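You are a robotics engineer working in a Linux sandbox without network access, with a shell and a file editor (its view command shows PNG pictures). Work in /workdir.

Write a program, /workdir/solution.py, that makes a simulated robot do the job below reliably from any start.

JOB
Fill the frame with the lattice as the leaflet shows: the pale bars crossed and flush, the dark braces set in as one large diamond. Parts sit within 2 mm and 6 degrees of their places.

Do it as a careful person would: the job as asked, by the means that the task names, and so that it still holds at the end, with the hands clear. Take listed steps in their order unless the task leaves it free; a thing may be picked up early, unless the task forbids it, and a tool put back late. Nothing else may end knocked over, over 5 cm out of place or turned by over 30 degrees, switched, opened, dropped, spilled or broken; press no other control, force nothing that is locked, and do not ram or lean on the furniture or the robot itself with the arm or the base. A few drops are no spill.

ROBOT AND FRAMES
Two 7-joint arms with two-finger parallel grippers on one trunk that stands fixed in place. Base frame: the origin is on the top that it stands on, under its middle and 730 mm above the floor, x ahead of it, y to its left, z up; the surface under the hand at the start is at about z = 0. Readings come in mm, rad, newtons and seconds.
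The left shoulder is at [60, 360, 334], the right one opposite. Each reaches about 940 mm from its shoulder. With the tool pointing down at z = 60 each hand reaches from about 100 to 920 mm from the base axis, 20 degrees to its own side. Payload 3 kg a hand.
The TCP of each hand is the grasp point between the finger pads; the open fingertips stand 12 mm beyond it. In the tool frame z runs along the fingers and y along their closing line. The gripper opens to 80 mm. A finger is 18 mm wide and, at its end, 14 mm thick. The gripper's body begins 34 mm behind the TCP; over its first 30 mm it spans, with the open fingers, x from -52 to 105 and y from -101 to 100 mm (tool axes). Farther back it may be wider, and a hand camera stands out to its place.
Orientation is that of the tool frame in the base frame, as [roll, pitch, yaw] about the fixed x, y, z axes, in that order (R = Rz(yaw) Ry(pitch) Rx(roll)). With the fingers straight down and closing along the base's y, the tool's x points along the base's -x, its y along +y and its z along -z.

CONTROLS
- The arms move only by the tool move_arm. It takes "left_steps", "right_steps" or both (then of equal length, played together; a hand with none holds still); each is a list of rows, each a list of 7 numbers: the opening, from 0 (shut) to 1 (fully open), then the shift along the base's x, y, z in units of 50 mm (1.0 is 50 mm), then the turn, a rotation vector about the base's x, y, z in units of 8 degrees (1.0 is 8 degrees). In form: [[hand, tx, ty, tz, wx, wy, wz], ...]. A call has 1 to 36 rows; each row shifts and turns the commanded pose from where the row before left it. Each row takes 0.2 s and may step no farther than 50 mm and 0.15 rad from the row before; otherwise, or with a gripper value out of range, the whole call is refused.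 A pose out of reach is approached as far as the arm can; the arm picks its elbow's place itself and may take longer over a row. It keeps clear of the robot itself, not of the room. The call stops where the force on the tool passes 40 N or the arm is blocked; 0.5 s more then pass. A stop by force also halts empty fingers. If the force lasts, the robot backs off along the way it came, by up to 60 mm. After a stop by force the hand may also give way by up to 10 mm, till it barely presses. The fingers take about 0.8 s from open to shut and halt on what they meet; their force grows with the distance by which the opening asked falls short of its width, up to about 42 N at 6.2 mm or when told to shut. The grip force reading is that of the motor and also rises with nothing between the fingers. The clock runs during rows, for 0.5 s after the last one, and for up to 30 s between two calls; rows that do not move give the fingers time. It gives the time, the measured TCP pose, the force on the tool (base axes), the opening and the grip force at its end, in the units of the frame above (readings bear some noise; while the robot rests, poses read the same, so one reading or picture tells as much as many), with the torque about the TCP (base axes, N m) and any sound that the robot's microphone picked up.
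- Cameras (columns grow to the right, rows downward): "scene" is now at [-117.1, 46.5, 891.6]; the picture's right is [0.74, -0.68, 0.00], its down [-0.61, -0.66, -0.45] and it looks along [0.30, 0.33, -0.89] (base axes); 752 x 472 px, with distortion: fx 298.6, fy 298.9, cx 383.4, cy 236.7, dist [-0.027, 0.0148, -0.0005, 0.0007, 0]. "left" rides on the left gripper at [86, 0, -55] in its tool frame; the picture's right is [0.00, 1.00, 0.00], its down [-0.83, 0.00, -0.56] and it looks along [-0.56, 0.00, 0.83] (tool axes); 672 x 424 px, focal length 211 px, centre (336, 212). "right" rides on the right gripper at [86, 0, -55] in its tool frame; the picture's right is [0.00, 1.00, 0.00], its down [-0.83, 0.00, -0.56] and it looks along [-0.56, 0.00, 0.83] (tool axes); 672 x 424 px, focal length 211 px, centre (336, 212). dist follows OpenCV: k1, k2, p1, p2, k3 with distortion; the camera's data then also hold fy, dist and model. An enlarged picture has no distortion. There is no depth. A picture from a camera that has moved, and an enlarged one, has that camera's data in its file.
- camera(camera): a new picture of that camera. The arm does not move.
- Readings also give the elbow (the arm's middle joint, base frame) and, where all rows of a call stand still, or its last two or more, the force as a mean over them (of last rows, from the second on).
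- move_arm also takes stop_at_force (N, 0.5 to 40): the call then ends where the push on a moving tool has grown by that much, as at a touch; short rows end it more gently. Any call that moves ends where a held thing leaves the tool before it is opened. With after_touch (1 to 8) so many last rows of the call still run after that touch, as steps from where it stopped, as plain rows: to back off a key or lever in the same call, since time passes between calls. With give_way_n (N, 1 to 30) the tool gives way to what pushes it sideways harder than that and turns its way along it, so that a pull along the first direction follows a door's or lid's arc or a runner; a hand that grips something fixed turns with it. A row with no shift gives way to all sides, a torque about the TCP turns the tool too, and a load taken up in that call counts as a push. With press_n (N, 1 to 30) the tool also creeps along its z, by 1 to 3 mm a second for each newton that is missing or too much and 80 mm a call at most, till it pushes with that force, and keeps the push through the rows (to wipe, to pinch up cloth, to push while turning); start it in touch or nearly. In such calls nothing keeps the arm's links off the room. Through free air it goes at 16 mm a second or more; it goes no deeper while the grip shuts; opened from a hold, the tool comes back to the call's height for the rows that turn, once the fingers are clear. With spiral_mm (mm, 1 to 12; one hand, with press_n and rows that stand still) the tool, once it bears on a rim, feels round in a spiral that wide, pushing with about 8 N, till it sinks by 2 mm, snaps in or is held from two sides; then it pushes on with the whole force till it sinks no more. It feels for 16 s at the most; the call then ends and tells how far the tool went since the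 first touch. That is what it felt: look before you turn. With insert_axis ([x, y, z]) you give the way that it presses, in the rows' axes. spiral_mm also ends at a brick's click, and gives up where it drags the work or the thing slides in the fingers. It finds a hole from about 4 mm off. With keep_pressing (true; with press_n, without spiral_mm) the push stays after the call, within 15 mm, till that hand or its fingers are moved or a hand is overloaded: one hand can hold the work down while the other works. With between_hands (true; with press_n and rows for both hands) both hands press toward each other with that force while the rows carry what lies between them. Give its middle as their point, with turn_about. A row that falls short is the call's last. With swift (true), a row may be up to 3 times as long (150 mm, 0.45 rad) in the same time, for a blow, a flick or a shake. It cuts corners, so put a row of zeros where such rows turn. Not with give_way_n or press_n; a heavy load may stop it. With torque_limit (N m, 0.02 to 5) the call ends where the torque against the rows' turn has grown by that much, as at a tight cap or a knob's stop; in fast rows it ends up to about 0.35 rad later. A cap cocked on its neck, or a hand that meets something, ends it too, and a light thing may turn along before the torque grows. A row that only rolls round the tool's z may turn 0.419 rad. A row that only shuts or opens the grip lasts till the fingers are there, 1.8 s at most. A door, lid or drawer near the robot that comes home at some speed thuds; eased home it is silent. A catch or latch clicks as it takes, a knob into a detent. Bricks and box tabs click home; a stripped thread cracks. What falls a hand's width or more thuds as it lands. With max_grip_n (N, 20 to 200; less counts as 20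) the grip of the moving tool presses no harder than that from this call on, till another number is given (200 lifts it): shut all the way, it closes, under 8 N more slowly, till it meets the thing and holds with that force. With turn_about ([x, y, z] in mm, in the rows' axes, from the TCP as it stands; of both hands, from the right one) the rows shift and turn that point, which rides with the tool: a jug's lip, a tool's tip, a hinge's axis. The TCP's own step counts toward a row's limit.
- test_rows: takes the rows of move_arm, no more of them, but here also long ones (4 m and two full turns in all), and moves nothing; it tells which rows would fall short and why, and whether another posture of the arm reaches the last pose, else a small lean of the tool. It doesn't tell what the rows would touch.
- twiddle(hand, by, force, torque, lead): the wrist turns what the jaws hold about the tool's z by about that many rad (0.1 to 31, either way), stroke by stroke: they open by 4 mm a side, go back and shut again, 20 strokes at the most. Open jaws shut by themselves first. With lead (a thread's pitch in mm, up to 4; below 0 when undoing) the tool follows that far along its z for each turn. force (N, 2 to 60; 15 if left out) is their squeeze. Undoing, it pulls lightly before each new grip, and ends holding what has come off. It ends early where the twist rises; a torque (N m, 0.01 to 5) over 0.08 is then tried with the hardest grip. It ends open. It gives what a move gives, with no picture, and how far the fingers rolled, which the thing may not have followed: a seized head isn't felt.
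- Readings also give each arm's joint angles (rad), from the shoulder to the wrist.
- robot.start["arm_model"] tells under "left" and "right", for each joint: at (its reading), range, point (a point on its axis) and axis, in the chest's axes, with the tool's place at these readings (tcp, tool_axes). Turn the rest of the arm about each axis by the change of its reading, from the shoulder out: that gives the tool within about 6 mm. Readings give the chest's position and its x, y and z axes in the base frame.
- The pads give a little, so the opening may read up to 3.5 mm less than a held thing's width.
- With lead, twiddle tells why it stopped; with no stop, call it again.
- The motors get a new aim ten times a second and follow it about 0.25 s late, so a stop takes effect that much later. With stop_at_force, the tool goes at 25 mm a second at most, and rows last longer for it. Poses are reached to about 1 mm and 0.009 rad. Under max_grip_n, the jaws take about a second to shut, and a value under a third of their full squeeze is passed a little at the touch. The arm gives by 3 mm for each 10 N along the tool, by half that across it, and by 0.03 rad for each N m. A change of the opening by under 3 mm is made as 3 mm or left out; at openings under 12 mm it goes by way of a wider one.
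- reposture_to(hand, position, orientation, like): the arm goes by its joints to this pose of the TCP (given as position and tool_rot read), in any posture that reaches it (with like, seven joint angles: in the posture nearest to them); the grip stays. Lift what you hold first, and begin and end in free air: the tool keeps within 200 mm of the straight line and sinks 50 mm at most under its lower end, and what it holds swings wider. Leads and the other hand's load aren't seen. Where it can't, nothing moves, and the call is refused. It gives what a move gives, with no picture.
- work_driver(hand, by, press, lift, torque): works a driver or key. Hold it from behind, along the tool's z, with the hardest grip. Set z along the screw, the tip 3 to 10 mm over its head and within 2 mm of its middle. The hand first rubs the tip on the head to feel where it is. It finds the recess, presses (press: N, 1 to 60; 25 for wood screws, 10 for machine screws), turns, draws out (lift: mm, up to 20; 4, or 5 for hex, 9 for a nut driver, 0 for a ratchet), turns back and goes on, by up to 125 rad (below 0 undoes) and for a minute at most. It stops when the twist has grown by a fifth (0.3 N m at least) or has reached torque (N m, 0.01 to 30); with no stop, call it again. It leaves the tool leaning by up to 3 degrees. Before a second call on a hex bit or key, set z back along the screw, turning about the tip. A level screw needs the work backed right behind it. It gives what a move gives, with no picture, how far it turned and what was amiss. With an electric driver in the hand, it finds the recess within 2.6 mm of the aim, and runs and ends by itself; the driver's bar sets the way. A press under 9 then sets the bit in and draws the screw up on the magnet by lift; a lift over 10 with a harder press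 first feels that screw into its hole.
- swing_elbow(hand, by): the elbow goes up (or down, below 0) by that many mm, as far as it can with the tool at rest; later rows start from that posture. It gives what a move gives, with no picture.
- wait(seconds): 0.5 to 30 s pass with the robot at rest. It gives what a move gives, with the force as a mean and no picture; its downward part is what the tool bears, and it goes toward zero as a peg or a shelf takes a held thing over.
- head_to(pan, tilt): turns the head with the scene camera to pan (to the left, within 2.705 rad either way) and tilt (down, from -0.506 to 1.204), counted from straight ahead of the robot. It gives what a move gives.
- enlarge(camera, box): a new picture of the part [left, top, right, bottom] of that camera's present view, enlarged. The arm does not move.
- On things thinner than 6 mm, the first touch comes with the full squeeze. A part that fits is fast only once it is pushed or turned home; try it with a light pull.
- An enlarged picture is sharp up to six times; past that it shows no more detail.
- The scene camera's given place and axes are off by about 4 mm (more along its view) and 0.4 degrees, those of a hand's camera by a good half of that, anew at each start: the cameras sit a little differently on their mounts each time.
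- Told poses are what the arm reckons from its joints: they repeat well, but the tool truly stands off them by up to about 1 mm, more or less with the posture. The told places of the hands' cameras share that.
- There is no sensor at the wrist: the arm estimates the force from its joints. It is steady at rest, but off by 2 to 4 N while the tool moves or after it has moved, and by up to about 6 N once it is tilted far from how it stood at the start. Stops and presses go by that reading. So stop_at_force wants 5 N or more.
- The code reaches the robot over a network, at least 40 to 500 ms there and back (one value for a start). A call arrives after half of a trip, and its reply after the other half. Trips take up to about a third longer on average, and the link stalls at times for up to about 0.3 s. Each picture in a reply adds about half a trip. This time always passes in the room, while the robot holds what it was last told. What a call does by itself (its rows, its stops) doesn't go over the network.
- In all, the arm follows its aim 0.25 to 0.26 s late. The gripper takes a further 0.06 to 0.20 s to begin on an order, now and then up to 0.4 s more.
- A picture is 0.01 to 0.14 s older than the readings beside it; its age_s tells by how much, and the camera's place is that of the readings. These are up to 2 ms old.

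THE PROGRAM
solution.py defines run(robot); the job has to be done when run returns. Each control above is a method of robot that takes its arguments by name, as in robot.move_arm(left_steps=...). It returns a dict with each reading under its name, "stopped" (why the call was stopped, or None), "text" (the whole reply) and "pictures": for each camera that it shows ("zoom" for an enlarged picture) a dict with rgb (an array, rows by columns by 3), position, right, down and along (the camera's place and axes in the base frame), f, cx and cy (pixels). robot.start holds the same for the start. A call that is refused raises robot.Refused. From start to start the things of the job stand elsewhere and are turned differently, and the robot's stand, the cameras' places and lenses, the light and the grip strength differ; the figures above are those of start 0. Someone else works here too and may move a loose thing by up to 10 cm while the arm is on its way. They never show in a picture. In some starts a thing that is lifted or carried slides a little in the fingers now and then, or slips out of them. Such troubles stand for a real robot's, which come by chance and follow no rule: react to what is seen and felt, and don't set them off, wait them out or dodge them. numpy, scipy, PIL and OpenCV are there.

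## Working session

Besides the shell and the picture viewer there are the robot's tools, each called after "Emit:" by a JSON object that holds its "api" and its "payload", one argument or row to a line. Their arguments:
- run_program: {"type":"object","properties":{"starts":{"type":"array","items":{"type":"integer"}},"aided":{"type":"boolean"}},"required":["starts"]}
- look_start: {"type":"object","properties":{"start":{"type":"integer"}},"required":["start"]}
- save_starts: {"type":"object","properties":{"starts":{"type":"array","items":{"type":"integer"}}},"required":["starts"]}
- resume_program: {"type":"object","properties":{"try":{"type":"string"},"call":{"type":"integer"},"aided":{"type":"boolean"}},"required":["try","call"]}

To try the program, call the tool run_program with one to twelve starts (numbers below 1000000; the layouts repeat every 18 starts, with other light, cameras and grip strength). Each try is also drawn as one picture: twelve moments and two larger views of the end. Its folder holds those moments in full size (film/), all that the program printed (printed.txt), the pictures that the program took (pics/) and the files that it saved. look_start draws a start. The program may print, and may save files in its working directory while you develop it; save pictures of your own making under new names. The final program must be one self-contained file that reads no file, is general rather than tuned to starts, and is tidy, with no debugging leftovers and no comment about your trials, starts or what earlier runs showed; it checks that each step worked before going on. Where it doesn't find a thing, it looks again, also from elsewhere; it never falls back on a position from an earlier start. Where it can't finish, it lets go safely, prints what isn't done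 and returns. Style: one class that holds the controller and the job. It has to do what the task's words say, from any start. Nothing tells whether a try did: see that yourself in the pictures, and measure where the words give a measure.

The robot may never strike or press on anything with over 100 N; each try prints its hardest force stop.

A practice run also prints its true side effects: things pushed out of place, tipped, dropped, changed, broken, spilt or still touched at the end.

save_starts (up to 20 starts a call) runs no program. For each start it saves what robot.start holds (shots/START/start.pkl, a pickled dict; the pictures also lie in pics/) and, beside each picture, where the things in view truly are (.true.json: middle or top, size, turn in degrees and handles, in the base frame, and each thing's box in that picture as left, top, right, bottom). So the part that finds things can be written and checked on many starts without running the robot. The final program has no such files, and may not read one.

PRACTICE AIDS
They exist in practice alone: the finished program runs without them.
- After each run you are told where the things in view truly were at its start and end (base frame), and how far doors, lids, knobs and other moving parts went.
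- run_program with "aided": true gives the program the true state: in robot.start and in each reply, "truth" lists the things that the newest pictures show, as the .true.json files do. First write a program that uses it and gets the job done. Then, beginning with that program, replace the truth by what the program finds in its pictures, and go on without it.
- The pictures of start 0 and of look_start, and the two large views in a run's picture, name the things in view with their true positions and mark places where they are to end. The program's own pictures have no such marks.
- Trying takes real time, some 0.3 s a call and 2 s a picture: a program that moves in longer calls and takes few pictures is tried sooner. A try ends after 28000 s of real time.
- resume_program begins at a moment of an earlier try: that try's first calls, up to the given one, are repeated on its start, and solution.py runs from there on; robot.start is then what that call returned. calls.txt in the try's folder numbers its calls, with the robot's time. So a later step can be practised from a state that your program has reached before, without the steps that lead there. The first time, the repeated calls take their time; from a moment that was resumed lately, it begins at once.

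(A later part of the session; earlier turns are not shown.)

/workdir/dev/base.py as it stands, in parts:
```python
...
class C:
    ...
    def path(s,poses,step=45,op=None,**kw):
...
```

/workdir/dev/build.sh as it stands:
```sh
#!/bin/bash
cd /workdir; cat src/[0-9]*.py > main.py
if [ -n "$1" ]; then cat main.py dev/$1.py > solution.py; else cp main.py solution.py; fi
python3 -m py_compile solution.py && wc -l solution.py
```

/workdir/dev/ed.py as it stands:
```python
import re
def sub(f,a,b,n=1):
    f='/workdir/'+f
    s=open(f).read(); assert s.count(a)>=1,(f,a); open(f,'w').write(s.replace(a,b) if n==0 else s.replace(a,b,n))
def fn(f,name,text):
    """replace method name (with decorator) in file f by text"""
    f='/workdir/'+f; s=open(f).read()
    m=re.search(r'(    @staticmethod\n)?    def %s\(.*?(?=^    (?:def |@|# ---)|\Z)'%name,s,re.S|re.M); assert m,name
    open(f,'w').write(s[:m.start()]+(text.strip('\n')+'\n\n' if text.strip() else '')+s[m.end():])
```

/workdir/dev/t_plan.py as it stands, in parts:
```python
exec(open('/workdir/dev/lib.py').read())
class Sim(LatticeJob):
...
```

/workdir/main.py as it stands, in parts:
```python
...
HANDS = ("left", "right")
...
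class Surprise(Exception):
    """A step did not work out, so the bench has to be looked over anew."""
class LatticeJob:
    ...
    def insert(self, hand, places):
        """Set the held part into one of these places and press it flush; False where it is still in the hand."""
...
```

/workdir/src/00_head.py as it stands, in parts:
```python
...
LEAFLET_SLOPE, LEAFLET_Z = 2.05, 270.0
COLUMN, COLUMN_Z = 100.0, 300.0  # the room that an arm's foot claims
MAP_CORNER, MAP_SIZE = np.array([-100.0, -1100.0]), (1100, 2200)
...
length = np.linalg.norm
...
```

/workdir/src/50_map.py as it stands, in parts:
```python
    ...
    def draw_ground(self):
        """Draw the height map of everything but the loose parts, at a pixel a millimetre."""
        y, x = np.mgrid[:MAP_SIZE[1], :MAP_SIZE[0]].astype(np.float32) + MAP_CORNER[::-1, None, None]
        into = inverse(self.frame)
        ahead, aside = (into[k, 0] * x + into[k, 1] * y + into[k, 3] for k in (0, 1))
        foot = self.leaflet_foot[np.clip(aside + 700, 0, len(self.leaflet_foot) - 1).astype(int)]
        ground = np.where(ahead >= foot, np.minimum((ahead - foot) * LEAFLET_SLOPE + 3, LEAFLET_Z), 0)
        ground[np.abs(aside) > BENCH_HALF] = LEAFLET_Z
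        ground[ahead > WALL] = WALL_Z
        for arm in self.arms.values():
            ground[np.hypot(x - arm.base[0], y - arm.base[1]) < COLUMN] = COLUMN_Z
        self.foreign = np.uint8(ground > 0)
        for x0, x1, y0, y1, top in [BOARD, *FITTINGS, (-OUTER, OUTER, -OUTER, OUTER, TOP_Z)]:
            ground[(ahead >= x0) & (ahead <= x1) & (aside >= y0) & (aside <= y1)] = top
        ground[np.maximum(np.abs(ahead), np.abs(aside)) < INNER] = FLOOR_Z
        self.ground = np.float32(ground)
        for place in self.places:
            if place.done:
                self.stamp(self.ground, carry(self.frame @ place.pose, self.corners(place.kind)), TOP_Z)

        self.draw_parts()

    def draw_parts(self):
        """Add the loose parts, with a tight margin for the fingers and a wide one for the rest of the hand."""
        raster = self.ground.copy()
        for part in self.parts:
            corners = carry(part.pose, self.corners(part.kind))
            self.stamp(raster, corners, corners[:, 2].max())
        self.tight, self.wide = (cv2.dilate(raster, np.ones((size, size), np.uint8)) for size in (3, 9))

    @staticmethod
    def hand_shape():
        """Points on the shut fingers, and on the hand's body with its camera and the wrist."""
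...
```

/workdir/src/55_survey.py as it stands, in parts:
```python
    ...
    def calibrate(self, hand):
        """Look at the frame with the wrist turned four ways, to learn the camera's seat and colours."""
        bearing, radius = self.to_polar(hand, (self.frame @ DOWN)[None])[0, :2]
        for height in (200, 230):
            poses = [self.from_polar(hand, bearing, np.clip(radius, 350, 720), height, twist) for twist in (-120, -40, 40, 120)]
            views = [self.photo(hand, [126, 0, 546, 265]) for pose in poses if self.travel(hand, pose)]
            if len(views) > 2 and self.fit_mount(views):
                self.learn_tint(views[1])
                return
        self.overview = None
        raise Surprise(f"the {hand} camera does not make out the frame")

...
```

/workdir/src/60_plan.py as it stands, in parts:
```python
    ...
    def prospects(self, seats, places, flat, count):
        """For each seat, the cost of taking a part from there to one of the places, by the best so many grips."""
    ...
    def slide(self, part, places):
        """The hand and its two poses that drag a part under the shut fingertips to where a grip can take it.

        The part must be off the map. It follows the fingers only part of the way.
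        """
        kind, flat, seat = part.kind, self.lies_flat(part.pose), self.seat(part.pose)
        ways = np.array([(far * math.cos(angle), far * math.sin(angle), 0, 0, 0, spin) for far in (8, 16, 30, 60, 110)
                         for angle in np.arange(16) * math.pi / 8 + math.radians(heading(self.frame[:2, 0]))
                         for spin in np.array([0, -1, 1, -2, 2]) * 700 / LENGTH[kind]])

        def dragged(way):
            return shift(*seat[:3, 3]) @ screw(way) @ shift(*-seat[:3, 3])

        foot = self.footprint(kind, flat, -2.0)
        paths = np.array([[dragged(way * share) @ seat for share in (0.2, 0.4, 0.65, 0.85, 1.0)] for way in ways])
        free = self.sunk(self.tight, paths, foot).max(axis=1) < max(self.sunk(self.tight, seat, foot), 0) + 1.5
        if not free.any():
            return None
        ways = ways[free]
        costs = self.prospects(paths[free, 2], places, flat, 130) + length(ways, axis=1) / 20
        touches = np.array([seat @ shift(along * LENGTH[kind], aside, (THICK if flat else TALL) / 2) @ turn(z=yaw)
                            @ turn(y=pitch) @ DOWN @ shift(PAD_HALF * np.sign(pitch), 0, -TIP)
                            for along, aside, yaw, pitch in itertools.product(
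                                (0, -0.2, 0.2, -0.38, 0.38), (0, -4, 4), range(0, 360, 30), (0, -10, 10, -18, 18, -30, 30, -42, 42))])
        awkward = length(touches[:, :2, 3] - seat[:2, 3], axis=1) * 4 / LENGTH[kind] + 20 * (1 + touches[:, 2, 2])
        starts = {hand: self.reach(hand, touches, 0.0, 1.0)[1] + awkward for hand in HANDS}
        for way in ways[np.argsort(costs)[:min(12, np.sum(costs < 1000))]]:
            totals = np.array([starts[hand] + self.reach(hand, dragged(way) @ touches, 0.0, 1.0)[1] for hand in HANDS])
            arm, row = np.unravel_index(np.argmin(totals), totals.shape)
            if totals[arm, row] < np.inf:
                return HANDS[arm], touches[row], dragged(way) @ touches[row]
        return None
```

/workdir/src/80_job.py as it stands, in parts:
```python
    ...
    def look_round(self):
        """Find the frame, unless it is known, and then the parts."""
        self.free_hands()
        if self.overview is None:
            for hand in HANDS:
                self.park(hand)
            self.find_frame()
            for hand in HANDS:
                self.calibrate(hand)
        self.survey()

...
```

```bash
cd /workdir; python3 - <<'E'
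import sys; sys.path.insert(0,'/workdir/dev')
from ed import *
sub('src/50_map.py','< COLUMN] = COLUMN_Z','< FOOT] = FOOT_Z')
sub('src/00_head.py',"COLUMN, COLUMN_Z = 100.0, 300.0  # the room that an arm's foot claims","FOOT, FOOT_ROOM, FOOT_Z = 78, 104, 300.0  # an arm's foot: its radius, and how near the robot lets a hand come")
sub('src/50_map.py','''for size in (3, 9))
''','''for size in (3, 9))
        for arm in self.arms.values():
            cv2.circle(self.wide, np.int32(arm.base - MAP_CORNER).tolist(), FOOT_ROOM, FOOT_Z, cv2.FILLED)
''')
sub('src/60_plan.py','np.array([0, -1, 1, -2, 2]) * 700','np.array([0, -1, 1, -2, 2, -4, 4]) * 700')
sub('src/60_plan.py','''        costs = self.prospects(paths[free, 2], places, flat, 130) + length(ways, axis=1) / 20
''','''        costs = self.prospects(paths[free, 2], places, flat, 130) + length(ways, axis=1) / 20
        costs += (costs > 1000) * length(paths[free, 2, :2, 3] - [300, 0], axis=1) / 5
''')
sub('src/60_plan.py','np.argsort(costs)[:min(12, np.sum(costs < 1000))]','np.argsort(costs)[:15]')
sub('src/60_plan.py','''        The part must be off the map. It follows the fingers only part of the way.
''','''        Where no single drag does that, it is dragged towards the middle of the bench.
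        The part must be off the map. It follows the fingers only part of the way.
''')
E
dev/build.sh h_log; python3 dev/t_plan.py 2 9 > /tmp/s1.txt & python3 dev/t_plan.py 11 13 > /tmp/s2.txt; wait; cat /tmp/s1.txt /tmp/s2.txt | sed -e 's/ [lr][0-5]\b//g'; grep -A12 "hand_over right right" -B6 runs/019_start2/log.txt | grep -v check | head -12 | cut -c1-150
```

```text
1473 solution.py
2 15s r24[301,126 s-84 p0 k0]>(167,159) DRAG(right [-21. -21.  -7.] at [183. 271.  20.] 1s) rF49[162,328 s-69 p25 k0]>HO>(167,-55) | | | r23[490,-114 end p0 k0]>(443,-149) |
9 16s DRAG(left [-21.  21.   4.] at [182. 595.  19.] 3s) lF47[164,541 s23 p25 k0]>HO>(345,0) | | | l22[489,229 end p0 k0]>(418,99) |
11 14s rF52[186,294 s-46 p25 k25]>HO>(168,-78) | | | r23[502,-67 end p0 k0]>(468,-125) rF68[525,-200 end p18 k0]>(468,-245) rF47[468,-250 s-13 p25 k0]>HO>(376,-159) |
13 16s l21[242,621 s0 p10 k0]>(296,0) lF47[130,575 s23 p25 k0]>HO>(346,-24) | | | DRAG(left [-11.  11.  25.] at [480. 356.  19.] 1s) lF69[474,375 end p10 k0]>(391,497) lF47[392,500 s13 p25 k0]>HO>(413,0) |
 624 #58 survey (4 8) [342.9 0.8 0.0 0.0 0.0 0.1]
 624 #58 plan (right bar [163.7 303.5 2.5 -67.6 -71.9 71.9] 1180 48.92)
 646 #58 REFUSED right [165.4 275.4 60.4 -109.6 -116.6 -24.3]
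 646 #58 plan (right bar [163.7 303.5 2.5 -67.6 -71.9 71.9] 1255 50.61)
 650 #59 look bar [0.0 -0.0 -0.4 -0.0 -0.0 -0.0] 0.93
 676 #59 hand_over right right
Looking again: the right hand does not hold its bar.
 710 #64 REFUSED right [165.5 163.2 120.0 117.0 -117.0 19.6]
 736 #68 survey (4 8) [342.9 0.8 0.0 0.0 0.0 0.1]
 736 #68 plan (left bar [298.4 146.4 26.8 -55.3 -86.9 98.9] 1170 46.40)
 751 #69 look bar [0.7 0.0 0.0 -0.0 -0.0 -0.0] 0.93
 777 #69 hand_over left right
```

```bash
cd /workdir; head -8 runs/019_start0/log.txt | cut -c1-200; python3 - <<'E'
import sys; sys.path.insert(0,'/workdir/dev')
from ed import *
sub('src/80_job.py','if self.overview is None:','if self.overview is None or len(self.tint) < len(HANDS):')
sub('src/55_survey.py','''        self.overview = None
        raise Surprise(f"the {hand} camera''','''        raise Surprise(f"the {hand} camera''')
E
tail -22 runs/019_start0/calls.txt | head -12
```

```text
  57 #5    stop right None [27.0 -17.3 3.4] (0.50 -0.40 -1.20)
Looking again: the right arm was held up on its way.
Traceback (most recent call last):
  File "solution.py", line 1451, in run
    try: Dev(robot).run()
         ~~~~~~~~~~~~~~^^
  File "solution.py", line 1393, in run
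    self.work()
31 63.4 s move_arm
32 63.5 s enlarge
33 66.2 s move_arm
34 73.1 s reposture_to
35 73.3 s test_rows
36 77.6 s move_arm
37 77.8 s enlarge
38 78.1 s test_rows
39 84.0 s move_arm
40 84.1 s enlarge
41 84.4 s test_rows
42 86.5 s move_arm
```

```bash
cd /workdir; ls; ls src dev; wc -l src/*; cat dev/build.sh
```

```text
__pycache__
dev
main.py
pics
runs
shots
solution.py
src
start0
dev:
base.py
build.sh
e1.py
e2.py
e3.py
e4.py
e5.py
e6.py
e7.py
e8.py
ed.py
h_collect.py
h_dead.py
h_log.py
h_reach.py
h_survey.py
ho.py
kin.py
last.sh
layouts.py
lg.sh
lib.py
mont.py
t_plan.py
t_reach.py
t_survey.py
v_end.py
v_meas.py
v_measure.py

src:
00_head.py
10_kin.py
20_motion.py
30_view.py
40_fit.py
45_parts.py
50_map.py
55_survey.py
60_plan.py
70_skills.py
80_job.py
99_tail.py
  133 src/00_head.py
   70 src/10_kin.py
  125 src/20_motion.py
   49 src/30_view.py
  101 src/40_fit.py
  250 src/45_parts.py
   79 src/50_map.py
   89 src/55_survey.py
  206 src/60_plan.py
  246 src/70_skills.py
   72 src/80_job.py
    3 src/99_tail.py
 1423 total
#!/bin/bash
cd /workdir; cat src/[0-9]*.py > main.py
if [ -n "$1" ]; then cat main.py dev/$1.py > solution.py; else cp main.py solution.py; fi
python3 -m py_compile solution.py && wc -l solution.py
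```

```bash
cd /workdir; cat src/00_head.py src/10_kin.py src/20_motion.py src/30_view.py
```

```text
"""Fill the lattice frame: three bars, three bars across them, then the diamond of eight braces.

Lengths are in mm and angles in degrees; a pose is a 4 x 4 matrix in the base frame.
A part's own axes are x along it, y through its thickness and z up when it stands on its edge.
"""
import contextlib
import itertools
import math
from types import SimpleNamespace

import cv2
import numpy as np
from scipy import ndimage
from scipy.spatial import ConvexHull
from scipy.spatial.transform import Rotation

HANDS = ("left", "right")

# The kit.
LENGTH = {"bar": 191.0, "brace": 57.0}
THICK, TALL, CHAMFER = 5.0, 16.0, 0.8
PITCH = 46.25
INNER, OUTER = 90.0, 106.0
BOARD_Z, RAIL_Z, FLOOR_Z, TOP_Z = 11.0, 16.0, 14.0, 30.0
# The board and what is fixed on it, as seen from the frame's middle: x from, x to, y from, y to, top.
BOARD = (-143, 167, -390, 390, BOARD_Z)
FITTINGS = [(-107, 131, 191, 209, RAIL_Z), (-107, 131, 331, 349, RAIL_Z), (-95, 112, -214, -190, RAIL_Z),
            (-95, 112, -322, -298, RAIL_Z), (-119, 119, -69, 69, RAIL_Z), (-69, 69, -119, 119, RAIL_Z),
            (-140, -119, -69, 69, BOARD_Z)]
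BENCH_HALF = 545.0  # farther to the side than this, the bench belongs to other kits
WALL, WALL_Z = 350.0, 900.0  # the window wall, as seen from the frame's middle
LEAFLET_SLOPE, LEAFLET_Z = 2.05, 270.0
FOOT, FOOT_ROOM, FOOT_Z = 78, 104, 300.0  # an arm's foot: its radius, and how near the robot lets a hand come
MAP_CORNER, MAP_SIZE = np.array([-100.0, -1100.0]), (1100, 2200)

# The hand.
FULL_GAP, TIP, PAD_HALF = 80.0, 12.0, 9.0
DOWN = np.diag([-1.0, 1.0, -1.0, 1.0])
CAMERA = np.array([[0.0, -0.8275, -0.5616, 86.0], [1.0, 0.0, 0.0, 0.0],
                   [0.0, -0.5616, 0.8275, -55.0], [0.0, 0.0, 0.0, 1.0]])
SAFE_Z, EASY_RADIUS, HOVER = 380.0, 430.0, 45.0
AHEAD, WIDE = [176, 0, 496, 262], [116, 0, 556, 278]  # parts of a hand camera's picture that the fingers leave free

FLUSH = 1.2  # how proud a part may feel under the fingertips
PATIENCE = 24  # how many rounds in a row may bring no further part in

# What each further handling of a part costs in planning.
RELAY, HAND_OVER = 20.0, 25.0


def shift(x=0.0, y=0.0, z=0.0):
    pose = np.eye(4)
    pose[:3, 3] = x, y, z
    return pose


def screw(six):
    """The pose with this shift and rotation vector."""
    pose = shift(*six[:3])
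    pose[:3, :3] = cv2.Rodrigues(np.radians(np.array(six[3:], float)))[0]
    return pose


def unscrew(pose):
    return np.r_[pose[:3, 3], Rotation.from_matrix(pose[:3, :3]).as_rotvec(degrees=True)]


def turn(x=0.0, y=0.0, z=0.0):
    return screw((0, 0, 0, x, y, z))


def carry(pose, points):
    """Points taken along by one pose or by each of several."""
    return points @ np.swapaxes(pose[..., :3, :3], -1, -2) + pose[..., None, :3, 3]


def grid(*axes):
    return np.array(list(itertools.product(*axes)), float)


def wrap(angle, period=360.0):
    return (angle + period / 2) % period - period / 2


def heading(vector):
    return math.degrees(math.atan2(vector[1], vector[0]))


inverse = np.linalg.inv
length = np.linalg.norm


class Surprise(Exception):
    """A step did not work out, so the bench has to be looked over anew."""


class LatticeJob:
    """The controller of both arms, and the job."""

    def __init__(self, robot):
        self.robot = robot
        self.state = dict(robot.start)
        self.arms = {hand: self.arm_model(hand) for hand in HANDS}
        self.aim = {hand: self.tool(hand) for hand in HANDS}
        self.readings = {hand: 1 for hand in HANDS}
        self.gap = {hand: FULL_GAP for hand in HANDS}
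        self.mount = {hand: np.eye(4) for hand in HANDS}
        self.held = {hand: None for hand in HANDS}
        self.parked = {hand: False for hand in HANDS}
        self.tint = {}
        self.finger_points, self.body_points = self.hand_shape()
        self.grips = {(kind, flat): self.grip_table(kind, flat) for kind in LENGTH for flat in (False, True)}
        self.refused = []
        self.frame = self.overview = None
        self.places = self.leaflet()
        self.parts = []
        self.surveys, self.doubts = 0, []
        self.leaflet_foot = self.foreign = None
        self.ground = self.tight = self.wide = np.zeros(MAP_SIZE[::-1], np.float32)

    @staticmethod
    def leaflet():
        """The parts' places in the frame, numbered by the leaflet's steps."""
        def place(step, kind, x, y, yaw, flip=0):
            pose = shift(x * PITCH, y * PITCH, FLOOR_Z + TALL / 2) @ turn(z=yaw) @ turn(x=flip)
            return SimpleNamespace(step=step, kind=kind, pose=pose, done=False, pressed=0)

        places = [place(2, "bar", k, 0, 90) for k in (0, 1, -1)] + [place(3, "bar", 0, k, 0, 180) for k in (0, 1, -1)]
        for step, side in ((4, 1), (5, -1)):
            places += [place(step, "brace", x, y * side, -math.copysign(45, x * side))
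                       for x, y in ((1.5, 0.5), (0.5, 1.5), (-0.5, 1.5), (-1.5, 0.5))]
        return places

    # ---------------------------------------------------------------- kinematics

    def arm_model(self, hand):
        model = self.robot.start["arm_model"][hand]
        chest = np.array(self.state["chest position"], float)
        axes = np.array(model["axis"], float)
        axes /= length(axes, axis=1, keepdims=True)
        tool = shift(*(chest + model["tcp"]))
        tool[:3, :3] = Rotation.from_matrix(np.array(model["tool_axes"]).T).as_matrix()
        low, high = np.array(model["range"], float).T
        low[3] = max(low[3], 0.62)  # the elbow stays bent
        arm = SimpleNamespace(at=np.array(model["at"], float), low=low, high=high, axes=axes, tool=tool,
                              points=chest + np.array(model["point"], float),
                              cross=np.array([np.cross(np.eye(3), axis) for axis in axes]))
        arm.base = arm.points[0, :2]
        arm.ready = np.array([0.0, 0.3, 0.0, 2.1, 0.0, 0.74, (low[6] + high[6]) / 2])
        arm.rest = np.array([0.0, -0.8, 0.0, 1.6, 0.0, 1.4, arm.ready[6]])
        arm.mid_twist = heading(-self.forward(arm, arm.ready[None])[0][0, :3, 0])
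        return arm

    @staticmethod
    def forward(arm, joints):
        """Tool poses, with the joints' points and axes, for rows of joint angles."""
        chain = np.tile(np.eye(4), (len(joints), 1, 1))
        points, axes = np.empty((2, len(joints), 7, 3))
        for i, cross in enumerate(arm.cross):
            points[:, i] = chain[:, :3, :3] @ arm.points[i] + chain[:, :3, 3]
            axes[:, i] = chain[:, :3, :3] @ arm.axes[i]
            angle = (joints[:, i] - arm.at[i])[:, None, None]
            chain[:, :3, :3] = chain[:, :3, :3] @ (np.eye(3) + np.sin(angle) * cross + (1 - np.cos(angle)) * (cross @ cross))
            chain[:, :3, 3] = points[:, i] - chain[:, :3, :3] @ arm.points[i]
        return chain @ arm.tool, points, axes

    def posture(self, hand, poses):
        """Elbow-up joint angles for tool poses, and their strain: infinite where a pose is out of reach."""
        arm, poses = self.arms[hand], np.reshape(poses, (-1, 4, 4))
        polar = self.to_polar(hand, poses)
        joints = np.tile(arm.ready, (len(poses), 1))
        joints[:, 0] = np.radians(polar[:, 0]) * np.sign(arm.axes[0, 2])
        joints[:, 6] -= np.radians(polar[:, 3]) * np.sign(arm.axes[6] @ arm.tool[:3, 2])
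        ease = np.array([1.0, 1.0, 0.05, 1.0, 1.0, 1.0, 1.0])
        for _ in range(16):
            joints = np.clip(joints, arm.low + 0.06, arm.high - 0.06)
            tool, points, axes = self.forward(arm, joints)
            spin = Rotation.from_matrix(poses[:, :3, :3] @ tool[:, :3, :3].transpose(0, 2, 1)).as_rotvec()
            error = np.c_[(poses[:, :3, 3] - tool[:, :3, 3]) / 300, spin]
            slope = np.concatenate([np.cross(axes, tool[:, None, :3, 3] - points) / 300, axes], axis=2)
            eased = slope * ease[:, None]
            step = (eased @ np.linalg.solve(slope.transpose(0, 2, 1) @ eased + 2e-3 * np.eye(6), error[..., None]))[..., 0]
            joints = joints + step * np.minimum(1.0, 0.5 / (np.abs(step).max(axis=1, keepdims=True) + 1e-9))
        margin = np.minimum(joints - arm.low, arm.high - joints)
        strain = np.exp(-margin / 0.15).sum(axis=1) + 0.2 * joints[:, 2] ** 2 + 0.1 * joints[:, 4] ** 2
        return joints, np.where((length(error, axis=1) < 1e-3) & (np.abs(joints[:, 2]) < 0.7), strain, np.inf)

    def to_polar(self, hand, poses):
        """Poses as bearing, radius and height about the arm's base, twist from the wrist's middle, and lean."""
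        arm = self.arms[hand]
        x, y = (poses[:, :2, 3] - arm.base).T
        bearing = np.degrees(np.arctan2(y, x))
        qx, qy, qz, qw = Rotation.from_matrix((poses @ DOWN)[:, :3, :3]).as_quat().T
        yaw = 2 * np.arctan2(qz, qw)
        lean = Rotation.from_rotvec(np.outer(-yaw, [0, 0, 1])) * Rotation.from_quat(np.c_[qx, qy, qz, qw])
        twist = wrap(np.degrees(yaw) - bearing - arm.mid_twist)
        return np.c_[bearing, np.hypot(x, y), poses[:, 2, 3], twist, lean.as_rotvec(degrees=True)[:, :2]]

    def from_polar(self, hand, bearing, radius, height, twist, lean_x=0.0, lean_y=0.0):
        arm = self.arms[hand]
        return (shift(*arm.base, height) @ turn(z=bearing) @ shift(radius) @ turn(z=twist + arm.mid_twist)
                @ turn(lean_x, lean_y) @ DOWN)

    # -------------------------------------------------------------------- motion

    def tool(self, hand):
        pose = shift(*self.state[hand + "_position"])
        pose[:3, :3] = Rotation.from_euler("xyz", self.state[hand + "_tool_rot"]).as_matrix()
        return pose

    def rows(self, hand, poses, step=math.inf, swing=math.inf):
        """Rows that lead from the commanded pose through these poses, none longer than step and swing."""
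        rows, last = [], self.aim[hand]
        for pose in poses:
            way, spin = pose[:3, 3] - last[:3, 3], unscrew(pose @ inverse(last))[3:]
            count = max(1, math.ceil(max(length(way) / step, length(spin) / swing)))
            rows += [[self.gap[hand] / FULL_GAP, *(way / count / 50).tolist(), *(spin / count / 8).tolist()]] * count
            last = pose
        return rows

    def move(self, hand, poses, step=48.0, **options):
        """Go through the poses; False where the arm was stopped or fell short.

        After a stop the commanded pose is known only roughly, so it is averaged from the readings that follow.
        """
        rows = self.rows(hand, poses, step, 8.4)
        self.parked[hand] = False
        for first in range(0, len(rows), 36):
            self.state.update(self.robot.move_arm(**{hand + "_steps": rows[first:first + 36]}, **options))
            if self.state["stopped"]:
                break
        miss = unscrew(inverse(poses[-1]) @ self.tool(hand))
        arrived = not self.state["stopped"] and length(miss[:3]) < 8 and length(miss[3:]) < 4
        if not arrived:
            self.aim[hand], self.readings[hand] = self.tool(hand), 0
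        elif length(self.state[hand + "_force"]) < 6 and not options:
            self.readings[hand] += 1
            self.aim[hand] = poses[-1] @ screw(miss / self.readings[hand])
        else:
            self.aim[hand] = poses[-1]
        self.check_hold(hand)
        return arrived

    def check_hold(self, hand):
        held = self.held[hand]
        if held and not -3.6 < self.state[hand + "_finger_gap"] - held.width < 2.5:
            self.held[hand] = None
            self.doubts.append(self.aim[hand][:2, 3])
            self.note("lost", self.state[hand + "_finger_gap"], held.width, self.tool(hand)[:3, 3])
            raise Surprise(f"the {hand} hand does not hold its {held.kind}")

    def objection(self, hand, way, then):
        """What the arm has against going through these poses from its present posture; empty if nothing."""
        picked = [way[i] for i in np.unique(np.linspace(0, len(way) - 1, 30).round().astype(int))] + list(then)
        try:
            text = self.robot.test_rows(**{hand + "_steps": self.rows(hand, picked)})["text"]
        except self.robot.Refused as refusal:
            return str(refusal)
        return text if "fall short" in text else ""

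    def set_gap(self, hand, gap):
        self.gap[hand] = gap
        self.state.update(self.robot.move_arm(**{hand + "_steps": [[gap / FULL_GAP] + [0.0] * 6] * 2}))

    def reposture(self, hand, joints):
        """Go by the joints into this posture, high above the bench."""
        pose = self.forward(self.arms[hand], joints[None])[0][0]
        try:
            self.state.update(self.robot.reposture_to(
                hand=hand, position=pose[:3, 3].tolist(), like=joints.tolist(),
                orientation=Rotation.from_matrix(pose[:3, :3]).as_euler("xyz").tolist()))
        except self.robot.Refused:
            return False
        arrived = length(self.tool(hand)[:3, 3] - pose[:3, 3]) < 8
        self.aim[hand], self.readings[hand] = (pose, 1) if arrived else (self.tool(hand), 0)
        self.parked[hand] = False
        self.check_hold(hand)
        return arrived

    def easy_pose(self, hand, pose, bearing=None):
        """The upright pose in the direction of this one, at an easy radius and at the height where nothing stands."""
        polar = self.to_polar(hand, pose[None])[0]
        return self.from_polar(hand, bearing or polar[0], EASY_RADIUS, SAFE_Z, np.clip(polar[3], -140, 140))

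    def rise(self, hand):
        if self.aim[hand][2, 3] < SAFE_Z + 200:
            self.move(hand, self.route(hand, self.aim[hand], self.easy_pose(hand, self.aim[hand])))

    def park(self, hand):
        """Raise the arm tall over its own base, where it leaves the other one the most room."""
        if not self.parked[hand]:
            self.rise(hand)
            self.parked[hand] = self.reposture(hand, self.arms[hand].rest)

    def route(self, hand, start, goal):
        """Poses from start to goal round the arm's base, kept off the wall and lifted over whatever stands between."""
        first, last = self.to_polar(hand, np.array([start, goal]))
        change = last - first
        way = length([math.radians(change[0]) * max(first[1], last[1]), change[1], change[2]])
        count = max(2, math.ceil(max(way / 44, length([change[0] + change[3], *change[4:]]) / 7.8)))
        poses = np.array([self.from_polar(hand, *(first + change * k / count)) for k in range(count + 1)])
        poses[:, 0, 3] = np.minimum(poses[:, 0, 3], max(start[0, 3], goal[0, 3], EASY_RADIUS))
        poses[:, 2, 3] += ndimage.maximum_filter1d(self.lift_needed(hand, poses), 3, mode="nearest")
        return [*poses, goal]

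    def travel(self, hand, goal, then=(), alone=True):
        """Take the hand to a pose in free air, from which it can go on through the poses then.

        The other arm is parked first, unless both are at work. What the arm can't do is kept out of later plans.
        """
        if alone:
            self.park(HANDS[hand == "left"])
        way, objection = [], "parked"
        if not self.parked[hand]:
            way = self.route(hand, self.aim[hand], goal)
            objection = self.objection(hand, way, then)
        if objection and "no clear posture" not in objection:
            self.rise(hand)
            easy = self.easy_pose(hand, goal, None if alone else math.copysign(20, self.arms[hand].base[1]))
            self.reposture(hand, self.posture(hand, easy)[0][0])
            way = self.route(hand, self.aim[hand], goal)
            objection = self.objection(hand, way, then)
        if objection or not self.move(hand, way):
            self.refused.append((hand, [goal, *then][-1]))
            if not objection:
                raise Surprise(f"the {hand} arm was held up on its way")
        return not objection

    # ------------------------------------------------------------------ pictures

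    def photo(self, hand, box=None):
        """A picture of the hand's camera, or an enlarged one of this box."""
        reply = self.robot.camera(camera=hand) if box is None else self.robot.enlarge(camera=hand, box=box)
        return self.as_view(hand, reply["pictures"][hand if box is None else "zoom"], self.tool(hand))

    @staticmethod
    def as_view(hand, picture, tool):
        told = shift(*picture["position"])
        told[:3, :3] = Rotation.from_matrix(np.c_[picture["right"], picture["down"], picture["along"]]).as_matrix()
        return SimpleNamespace(hand=hand, told=told, tool=tool, f=picture["f"], rgb=np.float32(picture["rgb"]) + 4,
                               centre=np.array([picture["cx"], picture["cy"]]) - 0.5, likeness={})

    def eye(self, view):
        return view.told @ self.mount[view.hand]

    def project(self, view, points):
        local = carry(inverse(self.eye(view)), points)
        return view.centre + view.f * local[..., :2] / np.maximum(local[..., 2:], 1.0)

    def homography(self, view, corner, scale=1.0):
        """The mapping into the view from a plan on the plane of the pose corner: columns along its x, rows along its y."""
        lens = np.array([[view.f, 0, view.centre[0]], [0, view.f, view.centre[1]], [0, 0, 1]])
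        return lens @ (inverse(self.eye(view)) @ corner)[:3, [0, 1, 3]] @ np.diag([scale, scale, 1])

    def plan_view(self, view, image, corner, size, scale=1.0):
        mapping = self.homography(view, corner, scale)
        return cv2.warpPerspective(image, mapping, size, flags=cv2.INTER_LINEAR | cv2.WARP_INVERSE_MAP)

    @staticmethod
    def greenness(rgb):
        red, green, blue = cv2.split(cv2.GaussianBlur(rgb, (0, 0), 1.0))
        return np.minimum(2 * green - red - blue, 4 * (green - blue) + 0.3 * green) / (red + green + blue)

    def spot_frame(self, view):
        """The frame's rough pose, from its green floor; None where the view shows no such square."""
        corner, scale = shift(0, -900, FLOOR_Z + 4), 2.0
        green = self.plan_view(view, self.greenness(view.rgb), corner, (450, 900), scale) > 0.06
        green = cv2.morphologyEx(np.uint8(green), cv2.MORPH_OPEN, np.ones((3, 3), np.uint8))
        green = cv2.morphologyEx(green, cv2.MORPH_CLOSE, np.ones((15, 15), np.uint8))
        squares = []
        for outline in cv2.findContours(green, cv2.RETR_EXTERNAL, cv2.CHAIN_APPROX_SIMPLE)[0]:
            middle, sides, angle = cv2.minAreaRect(outline)
            misfit = np.abs(np.array(sides) * scale - 2 * INNER + 6).max()
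            if misfit < 22 and cv2.contourArea(outline) > 0.85 * sides[0] * sides[1]:
                squares.append((misfit, shift(middle[0] * scale, middle[1] * scale - 900) @ turn(z=wrap(angle, 90))))
        return min(squares, key=lambda square: square[0])[1] if squares else None
```

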